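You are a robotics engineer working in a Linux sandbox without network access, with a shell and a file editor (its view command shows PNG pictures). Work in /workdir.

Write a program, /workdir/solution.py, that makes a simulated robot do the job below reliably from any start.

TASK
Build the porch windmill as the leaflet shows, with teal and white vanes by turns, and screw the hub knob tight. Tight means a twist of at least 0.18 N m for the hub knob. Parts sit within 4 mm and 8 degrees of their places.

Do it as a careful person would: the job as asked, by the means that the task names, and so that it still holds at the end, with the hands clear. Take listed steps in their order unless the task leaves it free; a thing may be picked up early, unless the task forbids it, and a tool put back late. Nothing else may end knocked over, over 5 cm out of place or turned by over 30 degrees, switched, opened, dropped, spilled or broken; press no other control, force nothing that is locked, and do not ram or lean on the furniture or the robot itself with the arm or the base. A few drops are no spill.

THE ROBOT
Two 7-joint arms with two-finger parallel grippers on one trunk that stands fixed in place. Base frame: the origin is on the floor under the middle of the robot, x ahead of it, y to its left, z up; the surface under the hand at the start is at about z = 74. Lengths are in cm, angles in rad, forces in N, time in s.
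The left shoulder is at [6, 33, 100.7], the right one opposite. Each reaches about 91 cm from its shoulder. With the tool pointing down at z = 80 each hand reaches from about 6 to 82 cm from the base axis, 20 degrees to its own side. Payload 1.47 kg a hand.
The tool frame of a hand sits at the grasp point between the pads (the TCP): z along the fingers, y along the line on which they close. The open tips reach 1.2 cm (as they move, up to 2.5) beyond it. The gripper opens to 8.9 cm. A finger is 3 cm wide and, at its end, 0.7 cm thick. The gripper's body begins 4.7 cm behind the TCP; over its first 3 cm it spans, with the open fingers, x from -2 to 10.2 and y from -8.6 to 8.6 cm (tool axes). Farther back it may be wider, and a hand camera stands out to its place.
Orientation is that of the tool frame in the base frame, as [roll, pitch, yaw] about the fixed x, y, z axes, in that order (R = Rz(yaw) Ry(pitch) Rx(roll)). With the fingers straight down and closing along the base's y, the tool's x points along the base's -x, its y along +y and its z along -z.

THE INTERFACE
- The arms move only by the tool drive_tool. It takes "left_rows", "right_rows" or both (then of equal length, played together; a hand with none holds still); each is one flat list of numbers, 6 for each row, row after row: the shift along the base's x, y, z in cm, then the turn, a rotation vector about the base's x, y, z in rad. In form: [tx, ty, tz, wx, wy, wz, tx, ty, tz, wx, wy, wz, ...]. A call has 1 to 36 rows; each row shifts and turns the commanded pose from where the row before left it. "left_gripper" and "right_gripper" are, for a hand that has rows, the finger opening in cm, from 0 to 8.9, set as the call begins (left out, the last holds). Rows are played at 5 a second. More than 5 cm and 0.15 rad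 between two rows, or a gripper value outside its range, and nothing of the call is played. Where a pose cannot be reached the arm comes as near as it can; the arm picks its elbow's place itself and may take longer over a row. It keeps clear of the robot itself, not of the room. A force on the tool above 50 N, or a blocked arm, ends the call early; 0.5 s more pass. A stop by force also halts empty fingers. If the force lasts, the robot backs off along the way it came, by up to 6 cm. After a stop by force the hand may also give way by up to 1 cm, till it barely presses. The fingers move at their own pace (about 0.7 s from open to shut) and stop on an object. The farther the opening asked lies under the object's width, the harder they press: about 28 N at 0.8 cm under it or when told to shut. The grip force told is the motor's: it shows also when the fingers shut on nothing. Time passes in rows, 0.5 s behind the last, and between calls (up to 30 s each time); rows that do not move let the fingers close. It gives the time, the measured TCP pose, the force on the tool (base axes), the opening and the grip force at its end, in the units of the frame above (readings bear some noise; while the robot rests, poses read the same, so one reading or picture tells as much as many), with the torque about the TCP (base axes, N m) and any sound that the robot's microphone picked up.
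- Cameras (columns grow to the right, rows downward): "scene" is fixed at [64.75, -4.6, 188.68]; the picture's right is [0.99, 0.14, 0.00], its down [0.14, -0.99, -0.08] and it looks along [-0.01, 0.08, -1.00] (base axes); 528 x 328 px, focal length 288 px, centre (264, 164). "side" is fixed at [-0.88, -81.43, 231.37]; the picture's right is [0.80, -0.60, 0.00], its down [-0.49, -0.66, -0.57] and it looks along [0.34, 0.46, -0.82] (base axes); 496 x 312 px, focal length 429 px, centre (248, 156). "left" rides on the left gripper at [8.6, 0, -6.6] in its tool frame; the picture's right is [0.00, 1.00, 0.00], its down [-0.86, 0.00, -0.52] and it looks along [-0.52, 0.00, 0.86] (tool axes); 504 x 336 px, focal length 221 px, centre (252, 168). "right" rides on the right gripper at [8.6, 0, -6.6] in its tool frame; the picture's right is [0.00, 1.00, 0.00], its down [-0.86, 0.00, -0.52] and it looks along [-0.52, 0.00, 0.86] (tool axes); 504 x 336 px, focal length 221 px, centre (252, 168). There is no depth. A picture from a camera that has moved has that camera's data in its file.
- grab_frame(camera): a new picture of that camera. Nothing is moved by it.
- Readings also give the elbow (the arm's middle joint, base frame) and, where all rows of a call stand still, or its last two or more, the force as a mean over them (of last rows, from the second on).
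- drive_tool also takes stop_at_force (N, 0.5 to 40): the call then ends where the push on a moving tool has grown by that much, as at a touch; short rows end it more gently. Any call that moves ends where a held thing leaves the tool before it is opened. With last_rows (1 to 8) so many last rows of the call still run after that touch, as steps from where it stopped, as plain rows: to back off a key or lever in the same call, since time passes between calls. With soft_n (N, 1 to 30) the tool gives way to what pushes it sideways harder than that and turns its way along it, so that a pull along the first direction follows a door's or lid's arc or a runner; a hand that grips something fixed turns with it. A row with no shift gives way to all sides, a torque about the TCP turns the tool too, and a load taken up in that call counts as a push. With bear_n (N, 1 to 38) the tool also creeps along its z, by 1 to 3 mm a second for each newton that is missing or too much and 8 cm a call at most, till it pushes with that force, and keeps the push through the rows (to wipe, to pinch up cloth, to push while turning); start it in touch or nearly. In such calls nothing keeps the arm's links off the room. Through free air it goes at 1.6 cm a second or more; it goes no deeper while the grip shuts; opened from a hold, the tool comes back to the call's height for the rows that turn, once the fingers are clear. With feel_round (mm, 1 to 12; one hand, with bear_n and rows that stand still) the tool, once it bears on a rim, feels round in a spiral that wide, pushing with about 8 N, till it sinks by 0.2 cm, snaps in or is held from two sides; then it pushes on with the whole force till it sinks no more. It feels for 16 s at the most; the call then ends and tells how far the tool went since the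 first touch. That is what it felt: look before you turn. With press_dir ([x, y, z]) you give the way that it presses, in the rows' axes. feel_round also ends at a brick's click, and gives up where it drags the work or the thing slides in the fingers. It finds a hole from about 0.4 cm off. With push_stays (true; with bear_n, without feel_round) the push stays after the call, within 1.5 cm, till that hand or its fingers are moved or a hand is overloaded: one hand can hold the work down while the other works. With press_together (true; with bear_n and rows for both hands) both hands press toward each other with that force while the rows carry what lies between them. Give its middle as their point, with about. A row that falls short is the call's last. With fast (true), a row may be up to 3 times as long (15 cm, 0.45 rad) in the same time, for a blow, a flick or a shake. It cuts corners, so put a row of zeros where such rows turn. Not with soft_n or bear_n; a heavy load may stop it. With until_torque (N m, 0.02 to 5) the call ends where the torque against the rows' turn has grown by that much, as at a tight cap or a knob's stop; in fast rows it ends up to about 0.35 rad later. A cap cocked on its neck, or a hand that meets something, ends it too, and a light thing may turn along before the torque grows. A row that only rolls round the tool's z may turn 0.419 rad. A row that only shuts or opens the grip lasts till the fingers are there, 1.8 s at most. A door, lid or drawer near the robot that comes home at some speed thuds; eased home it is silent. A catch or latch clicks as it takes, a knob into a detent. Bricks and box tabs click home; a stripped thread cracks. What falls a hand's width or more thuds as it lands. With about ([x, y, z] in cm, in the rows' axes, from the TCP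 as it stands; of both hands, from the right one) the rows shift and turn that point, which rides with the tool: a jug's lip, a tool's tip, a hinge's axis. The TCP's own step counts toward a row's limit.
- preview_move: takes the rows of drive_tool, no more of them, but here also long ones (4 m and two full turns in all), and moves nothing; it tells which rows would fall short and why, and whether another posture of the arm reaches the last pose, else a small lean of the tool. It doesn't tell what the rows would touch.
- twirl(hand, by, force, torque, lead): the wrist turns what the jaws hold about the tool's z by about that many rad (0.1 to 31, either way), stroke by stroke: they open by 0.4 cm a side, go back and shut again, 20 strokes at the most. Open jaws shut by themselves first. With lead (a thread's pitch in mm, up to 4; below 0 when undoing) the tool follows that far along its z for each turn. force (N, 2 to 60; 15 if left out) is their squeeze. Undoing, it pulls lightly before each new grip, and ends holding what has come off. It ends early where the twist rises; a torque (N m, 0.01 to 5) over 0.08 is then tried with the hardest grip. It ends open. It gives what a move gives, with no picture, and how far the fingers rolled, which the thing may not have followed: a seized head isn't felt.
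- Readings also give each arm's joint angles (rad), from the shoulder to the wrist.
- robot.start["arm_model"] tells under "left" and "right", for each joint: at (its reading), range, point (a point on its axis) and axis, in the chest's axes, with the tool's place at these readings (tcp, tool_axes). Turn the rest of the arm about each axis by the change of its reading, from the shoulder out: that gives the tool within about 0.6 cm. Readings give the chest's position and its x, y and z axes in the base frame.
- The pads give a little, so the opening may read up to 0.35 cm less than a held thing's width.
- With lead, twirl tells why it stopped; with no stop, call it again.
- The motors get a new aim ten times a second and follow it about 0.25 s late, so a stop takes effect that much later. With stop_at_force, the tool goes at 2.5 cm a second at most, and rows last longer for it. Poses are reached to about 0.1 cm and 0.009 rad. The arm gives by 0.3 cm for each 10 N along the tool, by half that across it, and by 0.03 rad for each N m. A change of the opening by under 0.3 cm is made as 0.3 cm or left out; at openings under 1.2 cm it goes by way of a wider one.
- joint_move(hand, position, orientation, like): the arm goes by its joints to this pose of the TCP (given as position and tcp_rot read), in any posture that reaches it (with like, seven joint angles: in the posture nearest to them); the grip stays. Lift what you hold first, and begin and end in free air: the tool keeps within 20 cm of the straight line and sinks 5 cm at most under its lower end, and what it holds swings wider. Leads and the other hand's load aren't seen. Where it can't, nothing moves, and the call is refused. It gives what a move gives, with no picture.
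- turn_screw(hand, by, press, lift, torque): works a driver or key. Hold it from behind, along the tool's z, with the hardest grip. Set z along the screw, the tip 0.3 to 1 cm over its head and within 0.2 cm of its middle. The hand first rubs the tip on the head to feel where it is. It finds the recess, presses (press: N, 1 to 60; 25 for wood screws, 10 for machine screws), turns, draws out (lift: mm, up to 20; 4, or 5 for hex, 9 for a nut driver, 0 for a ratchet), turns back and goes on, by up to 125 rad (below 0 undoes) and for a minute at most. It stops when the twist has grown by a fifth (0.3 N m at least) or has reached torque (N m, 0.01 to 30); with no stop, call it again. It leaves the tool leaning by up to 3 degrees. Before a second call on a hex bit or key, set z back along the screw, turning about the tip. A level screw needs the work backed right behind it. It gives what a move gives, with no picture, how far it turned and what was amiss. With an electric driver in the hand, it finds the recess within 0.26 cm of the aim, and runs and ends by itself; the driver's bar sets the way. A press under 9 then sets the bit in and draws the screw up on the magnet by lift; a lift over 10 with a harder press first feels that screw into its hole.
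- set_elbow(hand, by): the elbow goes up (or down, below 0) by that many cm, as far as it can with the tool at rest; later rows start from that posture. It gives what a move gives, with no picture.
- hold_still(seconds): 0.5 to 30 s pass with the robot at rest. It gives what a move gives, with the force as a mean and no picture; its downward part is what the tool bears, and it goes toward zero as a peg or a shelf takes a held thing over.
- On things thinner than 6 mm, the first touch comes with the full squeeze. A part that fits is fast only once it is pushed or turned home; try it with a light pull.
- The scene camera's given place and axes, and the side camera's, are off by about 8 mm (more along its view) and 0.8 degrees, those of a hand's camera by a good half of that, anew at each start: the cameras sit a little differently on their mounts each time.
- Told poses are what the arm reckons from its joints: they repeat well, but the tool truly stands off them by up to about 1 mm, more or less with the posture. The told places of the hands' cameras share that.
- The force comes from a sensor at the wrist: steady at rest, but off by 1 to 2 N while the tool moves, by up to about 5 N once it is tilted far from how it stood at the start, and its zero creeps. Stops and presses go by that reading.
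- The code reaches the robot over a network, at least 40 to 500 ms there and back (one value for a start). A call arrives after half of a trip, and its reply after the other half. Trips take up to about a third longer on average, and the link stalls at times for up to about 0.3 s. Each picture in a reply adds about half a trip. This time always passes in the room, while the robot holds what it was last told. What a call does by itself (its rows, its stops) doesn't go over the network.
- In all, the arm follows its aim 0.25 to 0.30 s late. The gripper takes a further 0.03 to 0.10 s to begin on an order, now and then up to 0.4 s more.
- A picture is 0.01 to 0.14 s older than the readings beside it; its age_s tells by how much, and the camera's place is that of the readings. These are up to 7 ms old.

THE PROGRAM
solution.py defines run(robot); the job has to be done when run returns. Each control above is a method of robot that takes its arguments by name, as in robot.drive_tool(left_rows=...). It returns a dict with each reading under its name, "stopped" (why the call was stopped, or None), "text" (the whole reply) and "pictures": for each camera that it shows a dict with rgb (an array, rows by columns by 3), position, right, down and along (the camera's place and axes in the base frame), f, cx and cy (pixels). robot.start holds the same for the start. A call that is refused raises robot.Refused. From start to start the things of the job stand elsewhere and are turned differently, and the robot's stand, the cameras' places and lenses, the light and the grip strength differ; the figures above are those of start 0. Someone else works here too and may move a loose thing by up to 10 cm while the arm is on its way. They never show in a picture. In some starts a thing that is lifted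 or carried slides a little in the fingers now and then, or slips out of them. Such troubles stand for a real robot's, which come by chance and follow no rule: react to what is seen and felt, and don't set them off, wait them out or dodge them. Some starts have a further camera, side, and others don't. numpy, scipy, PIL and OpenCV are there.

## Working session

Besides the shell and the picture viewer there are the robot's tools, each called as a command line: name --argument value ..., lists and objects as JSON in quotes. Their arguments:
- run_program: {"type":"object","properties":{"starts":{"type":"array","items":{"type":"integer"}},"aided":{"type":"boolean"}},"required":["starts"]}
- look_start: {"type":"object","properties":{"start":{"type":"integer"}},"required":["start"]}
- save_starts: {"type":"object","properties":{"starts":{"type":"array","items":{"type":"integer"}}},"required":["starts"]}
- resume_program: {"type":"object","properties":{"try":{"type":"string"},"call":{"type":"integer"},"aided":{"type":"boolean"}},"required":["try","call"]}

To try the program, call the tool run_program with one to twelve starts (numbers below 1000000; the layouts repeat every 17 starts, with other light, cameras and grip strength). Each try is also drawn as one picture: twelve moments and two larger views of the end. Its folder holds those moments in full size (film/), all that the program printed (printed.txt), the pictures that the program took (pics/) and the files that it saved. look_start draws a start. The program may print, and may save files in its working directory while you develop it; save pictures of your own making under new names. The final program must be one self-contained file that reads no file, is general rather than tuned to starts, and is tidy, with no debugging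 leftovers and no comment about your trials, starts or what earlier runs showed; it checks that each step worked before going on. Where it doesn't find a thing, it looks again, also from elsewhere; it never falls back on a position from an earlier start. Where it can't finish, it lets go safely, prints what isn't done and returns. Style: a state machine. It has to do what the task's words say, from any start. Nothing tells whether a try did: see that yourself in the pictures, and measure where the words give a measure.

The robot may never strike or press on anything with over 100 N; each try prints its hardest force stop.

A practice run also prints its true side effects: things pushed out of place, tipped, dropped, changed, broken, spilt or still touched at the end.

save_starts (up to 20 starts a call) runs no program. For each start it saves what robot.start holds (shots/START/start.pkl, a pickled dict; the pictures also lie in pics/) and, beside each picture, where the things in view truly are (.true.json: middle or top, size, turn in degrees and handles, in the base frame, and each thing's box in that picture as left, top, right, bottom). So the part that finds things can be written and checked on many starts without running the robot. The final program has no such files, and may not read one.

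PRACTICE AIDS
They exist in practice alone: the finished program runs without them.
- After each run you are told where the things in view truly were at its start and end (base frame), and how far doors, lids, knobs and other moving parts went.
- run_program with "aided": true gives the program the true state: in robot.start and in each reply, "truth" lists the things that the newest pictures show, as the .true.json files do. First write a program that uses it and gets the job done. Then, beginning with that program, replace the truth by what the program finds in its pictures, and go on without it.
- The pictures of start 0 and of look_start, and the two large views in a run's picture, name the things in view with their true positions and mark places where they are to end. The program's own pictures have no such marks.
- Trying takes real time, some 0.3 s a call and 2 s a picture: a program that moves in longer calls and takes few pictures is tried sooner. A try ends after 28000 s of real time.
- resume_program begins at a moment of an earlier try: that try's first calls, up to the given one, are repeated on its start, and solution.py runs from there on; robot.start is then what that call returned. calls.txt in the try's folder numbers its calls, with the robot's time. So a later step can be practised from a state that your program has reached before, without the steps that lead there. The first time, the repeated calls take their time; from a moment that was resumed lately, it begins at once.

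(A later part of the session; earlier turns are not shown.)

resume_program --try "028_start114" --call 663 --aided true

```text
start 114: the program ran to its end; ended at 1273 s after 91 calls; force stops 0; side effects: none; picture: runs/029_start114/film.png
truly, at the start (base frame, cm): windmill back middle [62.8, 2.1, 78.7], turned -90.0 degrees; windmill vane middle [55.0, 22.2, 76.3], turned 0.0 degrees; windmill vane middle [71.0, 22.1, 76.3], turned 0.0 degrees; windmill vane middle [55.1, 31.9, 76.3], turned 0.0 degrees; windmill vane middle [71.1, 31.8, 76.3], turned 0.0 degrees; windmill vane middle [55.1, 41.6, 76.3], turned 0.0 degrees; windmill vane middle [72.9, 40.6, 76.3], turned 8.0 degrees; windmill vane middle [51.3, -21.6, 76.3], turned 5.0 degrees; windmill vane middle [43.4, -38.7, 76.0], turned -157.0 degrees; spoked hoop middle [68.8, -22.9, 76.1], turned -90.0 degrees; hub disc middle [76.6, -39.9, 75.4], turned 61.0 degrees; barn star middle [67.7, -41.8, 75.3], turned 83.0 degrees; hub knob middle [58.3, -39.8, 76.0], turned 138.0 degrees; project board middle [62.8, 2.1, 74.4], turned -90.0 degrees
truly, at the end (base frame, cm): windmill back middle [62.3, 3.3, 78.7], turned -91.0 degrees; windmill vane middle [62.1, -4.8, 77.1], turned -91.0 degrees; windmill vane middle [56.2, -3.1, 77.6], turned -132.0 degrees; windmill vane middle [55.1, 31.9, 76.3], turned 0.0 degrees; windmill vane middle [62.6, 11.4, 77.1], turned 87.0 degrees; windmill vane middle [70.4, 3.2, 77.1], turned 0.0 degrees; windmill vane middle [54.2, 3.5, 77.1], turned 178.0 degrees; windmill vane middle [68.1, -3.4, 77.6], turned -50.0 degrees; windmill vane middle [56.7, 9.1, 77.1], turned 133.0 degrees; spoked hoop middle [62.3, 3.3, 80.3], turned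 -84.0 degrees; hub disc middle [68.5, -14.0, 75.4], turned -102.0 degrees; barn star middle [62.0, 6.9, 80.5], turned 146.0 degrees; hub knob middle [64.2, -3.0, 76.3], turned 167.0 degrees; yellow t-shirt middle [56.7, -57.9, 77.4], its own corners (two of the hem, then the upper outer ends) [[66.4, -54.7, 74.3], [57.1, -54.4, 74.1], [49.8, -50.7, 74.4], [60.1, -67.4, 74.1]], the middle of its top edge [47.2, -62.0, 75.1], 23% lying open
setback: the windmill is not seen where it stood
setback: the windmill is not seen where it stood
setback: the windmill is not seen where it stood
setback: the windmill is not seen where it stood
setback: the windmill is not seen where it stood
setback: the windmill is not seen where it stood
not fitted: knob; the hub knob is not known to be tight
```

```bash
cd /workdir && cat dev/mk.sh && wc -l dev/*.py && tail -60 runs/029_start114/out.txt
```

```text
#!/bin/bash
# dev/mk.sh x_dev : development build;  dev/mk.sh : final build (lines ending in "# dev" stripped)
cd /workdir
if [ $# -eq 0 ]; then cat dev/[a-k]_*.py | grep -v '# dev$' > solution.py; else cat dev/[a-k]_*.py > solution.py; fi
for f in "$@"; do cat dev/$f.py >> solution.py; done
python3 -m py_compile solution.py && wc -l solution.py
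    74 dev/a_base.py
   188 dev/b_shape.py
   257 dev/c_view.py
    41 dev/col.py
    87 dev/d_kin.py
   158 dev/e_hand.py
     4 dev/ed.py
    38 dev/env.py
   248 dev/f_find.py
   188 dev/g_table.py
   274 dev/h_plan.py
   531 dev/i_job.py
    26 dev/kin0.py
    14 dev/m1.py
    25 dev/m2.py
    21 dev/m3.py
   131 dev/meas.py
    21 dev/mock.py
    81 dev/old_shape.py
    25 dev/p1.py
    28 dev/p2.py
    23 dev/p3.py
    12 dev/p4.py
    61 dev/probe_lib.py
     3 dev/s1.py
     6 dev/t1.py
    53 dev/t2.py
     9 dev/t3.py
    47 dev/t4.py
    10 dev/t5.py
    13 dev/t6.py
    11 dev/t_a.py
    10 dev/t_b.py
     6 dev/t_c.py
    14 dev/t_c4.py
    20 dev/t_cal.py
    10 dev/t_cal2.py
    26 dev/t_d.py
    18 dev/t_fin.py
    20 dev/t_find.py
    21 dev/t_find2.py
    15 dev/t_hold.py
    11 dev/t_kin.py
    10 dev/t_lay.py
    10 dev/t_plan.py
     5 dev/t_see.py
    10 dev/t_sink.py
    12 dev/vw.py
    39 dev/x1.py
    41 dev/x2.py
    27 dev/x3.py
    13 dev/x4.py
    16 dev/x5.py
    19 dev/x6.py
    15 dev/x7.py
    17 dev/x8.py
    16 dev/x9.py
    58 dev/x_dev.py
    21 dev/x_drop.py
    35 dev/x_lib.py
    16 dev/x_resume.py
  3259 total
back [ 0.13 -0.22  0.02  0.    0.    0.6 ] 0.47
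back [ 0.13 -0.22  0.02  0.    0.    0.6 ] 0.47
back [ 0.13 -0.22  0.02  0.    0.    0.6 ] 0.47
back [ 0.13 -0.22  0.02  0.    0.    0.6 ] 0.47
back [-0.92 24.12 -0.1   0.    0.    2.9 ] 0.09
back [ 11.92 -11.48  -0.05   0.     0.    -6.  ] 0.1
back [-24.56  -0.59  -0.08   0.     0.     1.25] 0.08
back [ 11.54 -11.88  -0.08   0.     0.    11.45] 0.1
back [-18.49   0.06  -0.09   0.     0.    -9.12] 0.09
back [-18.19  -7.31  -0.09   0.     0.    -8.83] 0.09
SETBACK the windmill is not seen where it stood
== recover 1229.3
recover [58.3   3.5  95.93]
== review 1237.5
back [ 0.11 -0.22  0.04  0.    0.    0.51] 0.47
back [ 0.11 -0.22  0.04  0.    0.    0.51] 0.47
back [ 0.11 -0.22  0.04  0.    0.    0.52] 0.47
back [ 0.11 -0.22  0.04  0.    0.    0.46] 0.47
back [ 0.11 -0.22  0.04  0.    0.    0.52] 0.47
back [ 0.44 24.1  -0.09  0.    0.   -2.44] 0.05
back [ 11.84 -11.44  -0.05   0.     0.    -4.99] 0.1
back [-24.52  -0.69  -0.1    0.     0.     1.76] 0.08
back [ 11.76 -11.81  -0.07   0.     0.    11.19] 0.08
back [-18.53  -0.68  -0.06   0.     0.    11.83] 0.1
back [-18.55  -6.84  -0.11   0.     0.   -11.04] 0.07
SETBACK the windmill is not seen where it stood
== recover 1241.7
recover [58.33  3.49 95.84]
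== review 1249.8
back [ 0.11 -0.23  0.04  0.    0.    0.55] 0.47
back [ 0.11 -0.23  0.04  0.    0.    0.56] 0.47
back [ 0.11 -0.23  0.04  0.    0.    0.56] 0.47
back [ 0.11 -0.23  0.04  0.    0.    0.56] 0.47
back [ 0.11 -0.23  0.04  0.    0.    0.55] 0.47
back [ 0.33 24.01 -0.02  0.    0.   -1.46] 0.06
back [ 11.88 -11.47  -0.05   0.     0.    -5.36] 0.1
back [-24.52  -0.81  -0.09   0.     0.     2.57] 0.08
back [ 11.69 -11.84  -0.11   0.     0.    11.33] 0.09
back [-18.42  -0.65  -0.1    0.     0.    11.04] 0.1
back [-18.19  -7.33  -0.07   0.     0.    -8.86] 0.09
SETBACK the windmill is not seen where it stood
== recover 1252.7
recover [58.32  3.54 95.95]
== review 1261.0
back [ 0.12 -0.22  0.01  0.    0.    0.65] 0.47
back [ 0.12 -0.22  0.01  0.    0.    0.65] 0.47
back [ 0.12 -0.22  0.01  0.    0.    0.66] 0.47
back [ 0.12 -0.22  0.01  0.    0.    0.65] 0.47
back [ 0.12 -0.22  0.01  0.    0.    0.65] 0.47
back [-0.87 24.09 -0.11  0.    0.    2.42] 0.08
back [ 11.92 -11.47  -0.04   0.     0.    -5.82] 0.1
back [-24.47  -0.91  -0.09   0.     0.     2.12] 0.07
back [ 11.41 -11.9    0.01   0.     0.    11.16] 0.1
back [-18.47  -0.52  -0.08   0.     0.    10.98] 0.1
back [-18.45  -7.2   -0.09   0.     0.   -11.  ] 0.06
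SETBACK the windmill is not seen where it stood
== give_up 1264.7
== withdraw 1264.7
== report 1273.4
cpu 131.14
```

```bash
cd /workdir && cat dev/a_base.py dev/b_shape.py dev/c_view.py
```

```text
import collections
import functools
import itertools
import math

import cv2
import numpy as np
from scipy.spatial.transform import Rotation

X, Y, Z = np.eye(3)


def unit(v):
    v = np.asarray(v, float)
    return v / (np.linalg.norm(v, axis=-1, keepdims=True) + 1e-12)


def turn(vector):
    """The rotation matrix of a rotation vector."""
    return cv2.Rodrigues(np.asarray(vector, float).reshape(3, 1))[0]


def turn_vector(matrix):
    return Rotation.from_matrix(matrix).as_rotvec()


def frame(rotation=None, origin=(0, 0, 0)):
    pose = np.eye(4)
    if rotation is not None:
        pose[:3, :3] = rotation
    pose[:3, 3] = origin
    return pose


def squared_up(pose):
    """A pose with the rounding errors taken out of its rotation."""
    return frame(Rotation.from_matrix(pose[:3, :3]).as_matrix(), pose[:3, 3])


def inverse(pose):
    return frame(pose[:3, :3].T, -pose[:3, :3].T @ pose[:3, 3])


def carry(pose, points):
    return np.asarray(points, float) @ pose[:3, :3].T + pose[:3, 3]


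def shifted(pose, by):
    return frame(pose[:3, :3], pose[:3, 3] + by)


def flat_pose(origin, yaw):
    return frame(turn(yaw * Z), origin)


def yaw_of(pose):
    return math.atan2(pose[1, 0], pose[0, 0])


def tilt_of(pose):
    return math.acos(min(1.0, max(-1.0, pose[2, 2])))


def wrap(angle, period=2 * math.pi):
    return (angle + period / 2) % period - period / 2


def heading(angle):
    return np.array([math.cos(angle), math.sin(angle), 0.0])


def tool_axes(yaw, lean=0.0):
    """Fingers down, the camera looking toward yaw, the tips leaning that way by lean."""
    return turn(yaw * Z) @ turn(-lean * Y) @ np.diag([-1.0, 1.0, -1.0])


# ---------------------------------------------------------------- shapes

BEECH, PAINT, WALNUT, RED, DARK = range(5)
# For each material, a mix of red, green and blue that is greater on the part than beside it:
# at its outline, and where a lit face meets a side wall.
OUTLINE_MIX = np.array([[1, 0, 0], [0, 0, 1], [1, 0, 0], [1, -1, 0], [-0.4, -0.6, 0]], np.float32)
CREASE_MIX = np.array([[1, 0, 0], [0, 0, 1], [1, 0, 0], [1, -1, 0], [0.6, 0.6, 0.6]], np.float32)


def arc(radius, start=0.0, end=2 * math.pi, centre=(0.0, 0.0), count=24):
    """Points along a circle; a whole circle does not repeat its first point."""
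    angles = np.linspace(start, end, count, endpoint=abs(end - start) < 6.28)
    return np.array(centre) + radius * np.c_[np.cos(angles), np.sin(angles)]


def box(x0, x1, y0, y1):
    (x0, x1), (y0, y1) = sorted((x0, x1)), sorted((y0, y1))
    return np.array([[x0, y0], [x1, y0], [x1, y1], [x0, y1]], float)


def spun(outline, angle):
    return np.asarray(outline) @ turn(angle * Z)[:2, :2].T


def raised(outline, z):
    return np.c_[outline, np.full(len(outline), z)]


def pieces(length, spacing):
    count = max(1, int(round(length / spacing)))
    return (np.arange(count) + 0.5) / count


class Shape:
    """A rigid thing made of prisms: points on its edges, its top faces, and convex solids."""

    def __init__(self):
        self.edges = np.zeros((0, 4, 3))  # point, its face's normal, the way out of that face, next face's normal
        self.stuff = np.zeros(0, int)
        self.tops = []
        self.solids = []
        self.corners = np.zeros((0, 3))

    def prism(self, outline, z0, z1, stuff, spacing, holes=(), place=np.eye(4), taper=1.0, foot=True, solid=True):
        """Outlines run anticlockwise. Without foot the prism stands on another and shows no lower edge."""
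        loops = [np.asarray(outline, float)] + [np.asarray(hole, float)[::-1] for hole in holes]
        rows = []
        for loop in loops:
            low, high = raised(loop, z0), raised(loop * taper, z1)
            runs = np.roll(low, -1, 0) - low
            outs, walls = np.cross(unit(runs), Z), unit(np.cross(runs, high - low))
            for index, (run, out, wall) in enumerate(zip(runs, outs, walls)):
                after, up = (index + 1) % len(loop), np.cross(wall, unit(run))
                for part in pieces(np.linalg.norm(run), spacing):
                    top, bottom = high[index] + part * taper * run, low[index] + part * run
                    rows += [(top, Z, out, wall), (top, wall, up, Z)]
                    rows += [(bottom, -Z, out, wall), (bottom, wall, -up, -Z)] if foot else []
                for corner, way, beside in ((index, -unit(run), index - 1), (after, unit(run), after)):
                    for part in pieces(z1 - z0, 1.5 * spacing):
                        rows.append((low[corner] + part * (high[corner] - low[corner]), wall, way, walls[beside]))
        rows = np.array(rows) @ place[:3, :3].T
        rows[:, 0] += place[:3, 3]
        self.edges = np.concatenate([self.edges, rows])
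        self.stuff = np.r_[self.stuff, np.full(len(rows), stuff)]
        self.tops.append((stuff, [carry(place, raised(loop, z1)) for loop in loops]))
        self.corners = np.r_[self.corners, carry(place, np.r_[raised(loops[0], z0), raised(loops[0] * taper, z1)])]
        return self.block(loops[0] * taper, z0, z1, place) if solid else self

    def block(self, outline, z0, z1, place=np.eye(4)):
        """Add a solid over a convex outline."""
        low = raised(outline[::max(1, len(outline) // 12)], z0)
        normals = np.r_[np.cross(unit(np.roll(low, -1, 0) - low), Z), [Z, -Z]] @ place[:3, :3].T
        points = carry(place, np.r_[low, [z1 * Z, z0 * Z]])
        self.solids.append(np.c_[normals, np.sum(normals * points, 1)])
        return self

    def hides(self, pose, eye, points, margin):
        """Which points the shape, grown by the margin, hides from the eye."""
        local = inverse(pose)
        eye, points = carry(local, eye), carry(local, points)
        hidden = np.zeros(len(points), bool)
        for planes in self.solids:
            room = planes[:, 3] + margin - planes[:, :3] @ eye
            rate = (points - eye) @ planes[:, :3].T
            meets = room / np.where(np.abs(rate) < 1e-9, 1e-9, rate)
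            enters = np.where(rate <= -1e-9, meets, 0.0).max(1)
            leaves = np.where(rate > -1e-9, meets, 1.0).min(1)
            hidden |= enters < np.minimum(leaves, 1.0)
        return hidden


EIGHTH = math.pi / 4
BOARD_LEVEL, BOARD_THICKNESS, SWEEP = 75.0, 0.9, 14.3
WHEEL_TOP, HUB_TOP, HUB_RADIUS, STUD_TOP, KEYHOLE_RADIUS = 0.8, 2.6, 4.4, 7.6, 2.6


def windows(outer, inner, half_spoke, first):
    """The eight openings between a wheel's spokes."""
    far, near = math.asin(half_spoke / outer), math.asin(half_spoke / inner)
    window = np.r_[arc(outer, far, EIGHTH - far, count=7), arc(inner, EIGHTH - near, near, count=4)]
    return [spun(window, first + k * EIGHTH) for k in range(8)]


def back_shape():
    """The wooden wheel with its slotted hub and stud; a keyhole opens along x."""
    mouth, throat = math.asin(0.4 / HUB_RADIUS), math.asin(0.4 / 0.66)
    sector = np.r_[arc(0.66, -throat, throat - 2 * math.pi, (KEYHOLE_RADIUS, 0), 11),
                   arc(HUB_RADIUS, mouth, EIGHTH - mouth, count=6)]
    shape = Shape().prism(arc(10.99, count=96), 0, WHEEL_TOP, WALNUT, 0.6, windows(9.58, 4.1, 0.61, 0), solid=False)
    shape.prism(np.concatenate([spun(sector, k * EIGHTH) for k in range(8)]), WHEEL_TOP, HUB_TOP, WALNUT, 0.3,
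                foot=False, solid=False)
    return shape.block(arc(HUB_RADIUS), 0, HUB_TOP).block(arc(0.45), HUB_TOP, STUD_TOP)


def vane_shape():
    """A vane from the foot of its bulb outward along x: bulb, neck, shank and pitched blade."""
    throat = math.asin(0.355 / 0.6)
    root = np.r_[arc(0.6, throat, 2 * math.pi - throat, count=18), [[2.2, -0.355], [2.2, 0.355]]]
    blade = [[4.4, -1.71], [11.08, -3.4], [11.59, 0], [11.08, 3.4], [4.4, 1.71]]
    shape = Shape().prism(root, 0, 1.66, BEECH, 0.18, solid=False)
    shape.block(arc(0.6), 0, 1.66).block(box(0, 2.1, -0.355, 0.355), 0, 1.66)
    shape.prism(box(2.07, 4.35, -0.635, 0.635), 0, 1.66, PAINT, 0.18)
    return shape.prism(blade, -0.4, 0, PAINT, 0.3, place=frame(turn(0.337 * X), [0, 0, 1.55]))


def hoop_shape():
    """The spoked hoop; x lies midway between two spokes."""
    shape = Shape().prism(arc(9.28, count=72), 0.8, 1.2, DARK, 0.7, windows(8.68, 3.0, 0.21, EIGHTH / 2), solid=False)
    shape.prism(arc(4.39, count=48), 0, 0.8, DARK, 0.5)
    return shape.prism(arc(1.8, count=36), 1.2, 2.4, DARK, 0.3, [arc(0.45, count=20)], foot=False)


def disc_shape():
    return Shape().prism(arc(2.9, count=72), 0, 1.0, PAINT, 0.3, [arc(0.45, count=20)])


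def star_shape():
    """The star, with a point along x."""
    outline = [(1.57 if k % 2 else 2.93) * heading(k * math.pi / 5)[:2] for k in range(10)]
    shape = Shape().prism(outline, 0, 0.9, RED, 0.2, [arc(0.44, count=20)], solid=False)
    for k in range(5):
        shape.block(spun([[0, 0], outline[-1], outline[0], outline[1]], 0.4 * math.pi * k), 0, 0.9)
    return shape


def knob_shape():
    """The knob: a collar with its bore, a twelve-sided head with a corner along x, and a bevelled top."""
    shape = Shape().prism(arc(0.8, count=24), 0, 0.75, DARK, 0.2)
    shape.prism(arc(0.42, count=24)[::-1], 0, 0.3, BEECH, 0.2, solid=False)
    shape.prism(arc(1.31, count=12), 0.75, 1.8, DARK, 0.15)
    return shape.prism(arc(1.29, count=36), 1.8, 2.12, DARK, 0.2, taper=0.83, foot=False)


FINGER_HALF, PAD_HALF, WIDE_OPEN = 1.58, 1.45, 8.9


def tip_reach(opening):
    """How far the finger tips stand beyond the TCP; their links swing them out as they shut."""
    return math.sqrt(5.5 ** 2 - (opening / 2 - 0.9) ** 2) - 3.12


def finger_length(opening):
    """How far beyond the TCP the fingers make contact."""
    return tip_reach(opening) + 0.15


def finger_blocks(opening):
    """The fingers in the tool frame, as (x half-width, y from, y to, z from, z to) on one side."""
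    tip, inner = tip_reach(opening), opening / 2
    return [(PAD_HALF, inner, inner + 0.18, tip - 4.9, tip),
            (FINGER_HALF, inner + 0.18, inner + 0.7, tip - 4.7, tip - 0.08),
            (0.8, inner + 0.7, inner + 1.39, tip - 4.7, tip - 1.05),
            (1.9, inner + 0.1, inner + 2.2, tip - 7.0, tip - 4.6),
            (1.9, inner + 0.1, inner + 3.6, tip - 10.0, tip - 6.2)]


@functools.lru_cache(64)
def finger_shape(opening):
    shape = Shape()
    for index, (half, y0, y1, z0, z1) in enumerate(finger_blocks(opening)):
        for side in (1, -1):
            outline = box(-half, half, side * y0, side * y1)
            if index < 2:
                shape.prism(outline, z1 - (3.8, 1.7)[index], z1, DARK, 0.15, foot=False, solid=False)
            shape.block(outline, z0, z1)
    return shape


# ---------------------------------------------------------------- pictures

MOUNT = squared_up(frame(np.array([Y, [-0.8559, 0, -0.5171], [-0.5171, 0, 0.8559]]).T, [8.64, 0, -6.62]))
BOARD_GREEN = np.array([85, 111, 92], np.float32)


class Camera:
    """What is learnt about a hand's camera: how it sits on its mount, and its colour cast."""

    def __init__(self):
        self.correction = np.eye(4)
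        self.gains = None
        self.offsets = collections.deque(maxlen=8)


class View:
    """One picture of a hand's camera."""

    def __init__(self, picture, camera, opening, position):
        self.camera = camera
        self.opening = opening
        self.rgb = np.asarray(picture["rgb"], np.float32)[..., :3]
        self.size = np.array(self.rgb.shape[1::-1])
        self.focal, self.centre = picture["f"], np.array([picture["cx"], picture["cy"]]) - 0.5
        axes = np.array([picture["right"], picture["down"], picture["along"]]).T
        told = squared_up(frame(axes, picture["position"]))
        # The camera's told place is smoother than the tool's reading, but stands a little off it.
        camera.offsets.append(position - (told @ inverse(MOUNT))[:3, 3])
        self.told = shifted(told, np.mean(camera.offsets, 0))
        self.tool = self.told @ inverse(MOUNT)
        self.shares = {}

    @property
    def pose(self):
        return self.told @ self.camera.correction

    def project(self, points):
        local = carry(inverse(self.pose), points)
        return local[..., :2] / np.maximum(local[..., 2:], 0.5) * self.focal + self.centre

    def shows(self, points, border=2.0, screens=(), margin=0.15):
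        """Which points lie in the picture and behind neither the fingers nor the screens."""
        pixels = self.project(points)
        seen = np.all((pixels > border) & (pixels < self.size - 1 - border), 1)
        for shape, pose in [(finger_shape(round(self.opening, 1)), self.tool), *screens]:
            seen[seen] = ~shape.hides(pose, self.pose[:3, 3], points[seen], margin)
        return seen

    def colours(self):
        """A mask for each colour, after the cast has been taken out by the board's green."""
        smooth = cv2.GaussianBlur(self.rgb, (0, 0), 0.7) + 1
        red, green, blue = smooth.transpose(2, 0, 1)
        board = (green > 1.12 * red) & (green < 1.8 * red) & (green > 1.02 * blue) & (green > 40)
        if board.mean() > (0.02 if self.camera.gains is None else 0.3):
            self.camera.gains = BOARD_GREEN / np.median(smooth[board], 0)
        smooth = smooth * (1.0 if self.camera.gains is None else self.camera.gains)
        red, green, blue = np.log(smooth).transpose(2, 0, 1)
        warm, cool, light = red - green, blue - green, np.log(smooth.max(2) / BOARD_GREEN[1])
        burnt = self.rgb.min(2) > 235
        grey = (warm > -0.12) & (warm < 0.17) & (cool > -0.26) & (cool < 0.12)
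        return {"green": (warm > -0.5) & (warm <= -0.12) & (cool > -0.38) & (cool < -0.05) & ~burnt,
                "wood": (warm > 0.08) & (warm < 0.45) & (cool > -0.62) & (cool < -0.17) & ~(grey & (light > 0.3)),
                "teal": (warm < -0.55) & (cool > -0.15),
                "red": (warm > 0.55) & (cool > -0.45),
                "pale": (grey & (light > -0.1)) | burnt,
                "dark": (np.abs(warm) < 0.16) & (cool > -0.17) & (light < -0.2) | (light < -1.3)}

    def share(self, colour):
        """How much of each pixel has a colour; blurred outlines are unmixed from what lies beside them."""
        if colour not in self.shares:
            mask = self.colours[colour].astype(np.float32)
            core, near = cv2.erode(mask, np.ones((3, 3))), cv2.dilate(mask, np.ones((5, 5)))
            inner, outer = (cv2.GaussianBlur(self.rgb * side[..., None], (0, 0), 2.0)
                            / (cv2.GaussianBlur(side, (0, 0), 2.0)[..., None] + 1e-6)
                            for side in (core + 0.05 * mask, 1.001 - near))
            mix = np.sum((self.rgb - outer) * (inner - outer), 2) / (np.sum((inner - outer) ** 2, 2) + 60)
            self.shares[colour] = np.maximum(core, near * mix.clip(0, 1))
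        return self.shares[colour]

    def weights(self):
        """How much each pixel tells about the table: most in the middle, nothing behind the fingers."""
        columns, rows = np.meshgrid(*(np.linspace(0, size - 1, size // 4) for size in self.size))
        rays = np.dstack([(columns - self.centre[0]) / self.focal, (rows - self.centre[1]) / self.focal, np.ones_like(rows)])
        free = self.shows(carry(self.pose, 20 * rays.reshape(-1, 3)), 0.5, margin=0.4).reshape(rows.shape)
        weights = free / np.sum(rays ** 2, 2) ** 6
        return cv2.resize(weights.astype(np.float32), tuple(self.size), interpolation=cv2.INTER_NEAREST)

    def sample(self, image, points):
        pixels = self.project(points).astype(np.float32).reshape(-1, points.shape[-2], 2)
        taken = cv2.remap(image, pixels[..., 0], pixels[..., 1], cv2.INTER_LINEAR)
        return taken.reshape(points.shape[:-1])

    def edge_offsets(self, shape, pose, reach, screens=(), colour=None, fingers=False):
        """Look across a shape's edges, reach pixels either way, for the edges in the picture.

        Gives the edge points, how each one's offset changes as it moves, the offsets and their
        strengths. With a colour, the outline of that colour's mask is sought instead.
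        """
        rows = shape.edges @ pose[:3, :3].T
        points, normals, outs, besides = rows[:, 0] + pose[:3, 3], rows[:, 1], rows[:, 2], rows[:, 3]
        eye = self.pose[:3, 3]
        sight = unit(eye - points)
        facing = np.sum(normals * sight, 1)
        outline = (facing > 0) & (np.sum(besides * sight, 1) <= 0)
        lit = (facing > 0.15) & (normals[:, 2] > 0.5)
        crease = lit & ~outline & (normals[:, 2] > besides[:, 2] + 0.3) & (np.sum(normals * besides, 1) < 0.75)
        if colour:
            used = outline & (shape.stuff != BEECH)
        elif fingers:
            used = outline
        else:
            used = crease | outline & (lit | (shape.stuff == DARK))
        index = np.nonzero(used)[0]
        if not fingers:
            index = index[self.shows(points[index], reach + 2, screens)]
        beyond = points[index] + 0.04 * outs[index]
        if colour:
            beyond = eye + 2 * (beyond + 0.04 * besides[index] - eye)
        index = index[~shape.hides(pose, eye, beyond, -0.02)]
        if len(index) < 3:
            return np.zeros((0, 3)), np.zeros((0, 3)), np.zeros(0), np.zeros(0)
        points, outs = points[index], outs[index]
        pixels = self.project(points)
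        along = unit(self.project(points + 0.01 * np.cross(normals[index], outs)) - pixels)
        across = along[:, ::-1] * [1, -1]
        across *= np.sign(np.sum(across * (self.project(points + 0.01 * outs) - pixels), 1))[:, None]

        steps = np.arange(-reach - 1, reach + 1.01, 0.5)
        profile = 0.0
        for side in (-1, 0, 1):
            grid = (pixels[:, None] + steps[:, None] * across[:, None] + side * along[:, None]).astype(np.float32)
            taken = cv2.remap(self.share(colour) if colour else self.rgb, grid[..., 0], grid[..., 1], cv2.INTER_LINEAR)
            profile = profile + taken / 3
        if colour:
            profile = 40 * profile
        else:
            mix = np.where(outline[index, None], OUTLINE_MIX[shape.stuff[index]], CREASE_MIX[shape.stuff[index]])
            profile = np.einsum("nsc,nc->ns", profile, mix)
        fall = profile[:, :-2] - profile[:, 2:]
        fall[:, 1:-1] = (fall[:, :-2] + 2 * fall[:, 1:-1] + fall[:, 2:]) / 4
        before, here, after, steps = fall[:, :-2], fall[:, 1:-1], fall[:, 2:], steps[2:-2]
        merit = np.sqrt(np.where((here >= before) & (here > after), np.maximum(here, 0), 0))
        merit *= np.exp(-0.5 * (steps / (0.8 * reach)) ** 2)
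        best = np.arange(len(index)), merit.argmax(1)
        bend = np.minimum(before[best] - 2 * here[best] + after[best], -1e-6)
        offsets = steps[best[1]] + 0.5 * np.clip(0.5 * (before[best] - after[best]) / bend, -0.5, 0.5)
        strengths = np.where(merit[best] > 0, np.clip((here[best] - 2) / 8, 0, 1), 0)

        local = carry(inverse(self.pose), points)
        slopes = np.c_[across, -np.sum(across * local[:, :2], 1) / local[:, 2]] * self.focal / local[:, 2:]
        return points, slopes @ self.pose[:3, :3].T, offsets, strengths


def twist_rows(pose, points, slopes):
    """How the offsets change as the points shift and turn with a pose, in that pose's own axes."""
    slopes = slopes @ pose[:3, :3]
    return np.c_[slopes, np.cross(carry(inverse(pose), points), slopes)]


def twisted(pose, twist):
    return pose @ frame(turn(twist[3:]), twist[:3])


def twist_between(pose, other):
    step = inverse(pose) @ other
    return np.r_[step[:3, 3], turn_vector(step[:3, :3])]


def alike(pose, other, within):
    return np.abs(twist_between(pose, other) * [1, 1, 1, 8, 8, 8]).max() < within


def trust(offsets, strengths, reach):
    return strengths / (1 + (offsets / (0.2 * reach)) ** 2) / (0.2 * reach + 0.2) ** 2


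class Guess:
    """Where a thing is expected, and how far off (cm, rad) it may be along and about a pivot's axes."""

    def __init__(self, pose, spread, pivot=None):
        self.pose, self.pivot = pose, pose if pivot is None else pivot
        self.stiffness = np.asarray(spread, float) ** -2


def robust_step(rows, offsets, strengths, reach, stiffness, pull):
    """The change that best removes the offsets, ignoring strays, against springs that pull toward a guess."""
    step = np.zeros(len(pull))
    for scale in (2.5, 1.5, 1.0):
        weighted = rows.T * trust(offsets - rows @ step, strengths, scale * reach)
        step = np.linalg.solve(weighted @ rows + np.diag(stiffness), weighted @ offsets + stiffness * pull)
    return step


def fit_pose(shape, guess, views, reaches, screens=(), colour=None, start=None):
    """Move a shape till its edges lie on the pictures' edges, sought within ever fewer pixels."""
    arm = inverse(guess.pivot) @ guess.pose
    pivot = guess.pivot if start is None else start @ inverse(arm)
    for reach in reaches:
        found = [view.edge_offsets(shape, pivot @ arm, reach, screens, colour) for view in views]
        points, slopes, offsets, strengths = (np.concatenate(column) for column in zip(*found))
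        rows, pull = twist_rows(pivot, points, slopes), twist_between(pivot, guess.pivot)
        pivot = twisted(pivot, robust_step(rows, offsets, strengths, reach, guess.stiffness, pull))
    return squared_up(pivot @ arm)


def share_on_edges(found, within):
    """The share of edge points that have an edge of the picture within so many pixels."""
    offsets, strengths = (np.concatenate([row[k] for row in found]) for k in (-2, -1))
    return float(np.sum(np.minimum(2 * strengths, 1) * (np.abs(offsets) < within)) / max(len(offsets), 30))


def agreement(shape, pose, views, screens=(), colour=None):
    return share_on_edges([view.edge_offsets(shape, pose, 2, screens, colour) for view in views], 1.1 if colour else 0.8)


def find_fingers(views):
    """Set a camera roughly: shift it till its fingers' outline parts dark from light in all its pictures."""
    view = views[0]
    view.camera.correction = np.eye(4)
    light = cv2.GaussianBlur(np.log(np.max([each.rgb[..., 1] for each in views], 0).clip(15, 90)), (0, 0), 1.5)
    points, slopes = view.edge_offsets(finger_shape(round(view.opening, 2)), view.tool, 2, fingers=True)[:2]
    across, along = np.arange(-1.5, 1.51, 0.15), np.arange(-2.1, 2.11, 0.3)
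    shifts = np.stack(np.meshgrid(across, across, along), -1).reshape(-1, 3)
    moved = points - (shifts @ view.told[:3, :3].T)[:, None]
    contrast = view.sample(light, moved + 0.15 * unit(slopes)) - view.sample(light, moved - 0.15 * unit(slopes))
    view.camera.correction = frame(None, shifts[contrast.mean(1).argmax()])


def calibrate(views, shape, pose):
    """Find how the cameras sit, from their own fingers and a shape that stands level; gives its pose."""
    cameras = list({id(view.camera): view.camera for view in views}.values())
    for reach in (9, 7, 6, 5, 4, 3, 2, 2, 2):
        size = 6 + 6 * len(cameras)
        matrix = np.diag(np.r_[[0.1] * 3, 1e10, 1e10, 1.0, np.tile([4.0] * 3 + [1e4] * 3, len(cameras))])
        vector = np.zeros(size)
        for view in views:
            column = 6 + 6 * cameras.index(view.camera)
            for fingers in (True, False):
                thing = (finger_shape(round(view.opening, 2)), view.tool) if fingers else (shape, pose)
                near = min(reach, 4) if fingers else reach
                points, slopes, offsets, strengths = view.edge_offsets(*thing, near, fingers=fingers)
                rows = np.zeros((len(points), size))
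                rows[:, column:column + 6] = -twist_rows(view.pose, points, slopes)
                if not fingers:
                    rows[:, :6] = twist_rows(pose, points, slopes)
                weighted = rows.T * trust(offsets, strengths, 1.5 * near)
                matrix += weighted @ rows
                vector += weighted @ offsets
        step = np.linalg.solve(matrix, vector).reshape(-1, 6)
        pose = twisted(pose, step[0])
        for camera, twist in zip(cameras, step[1:]):
            camera.correction = twisted(camera.correction, twist)
    return pose
```

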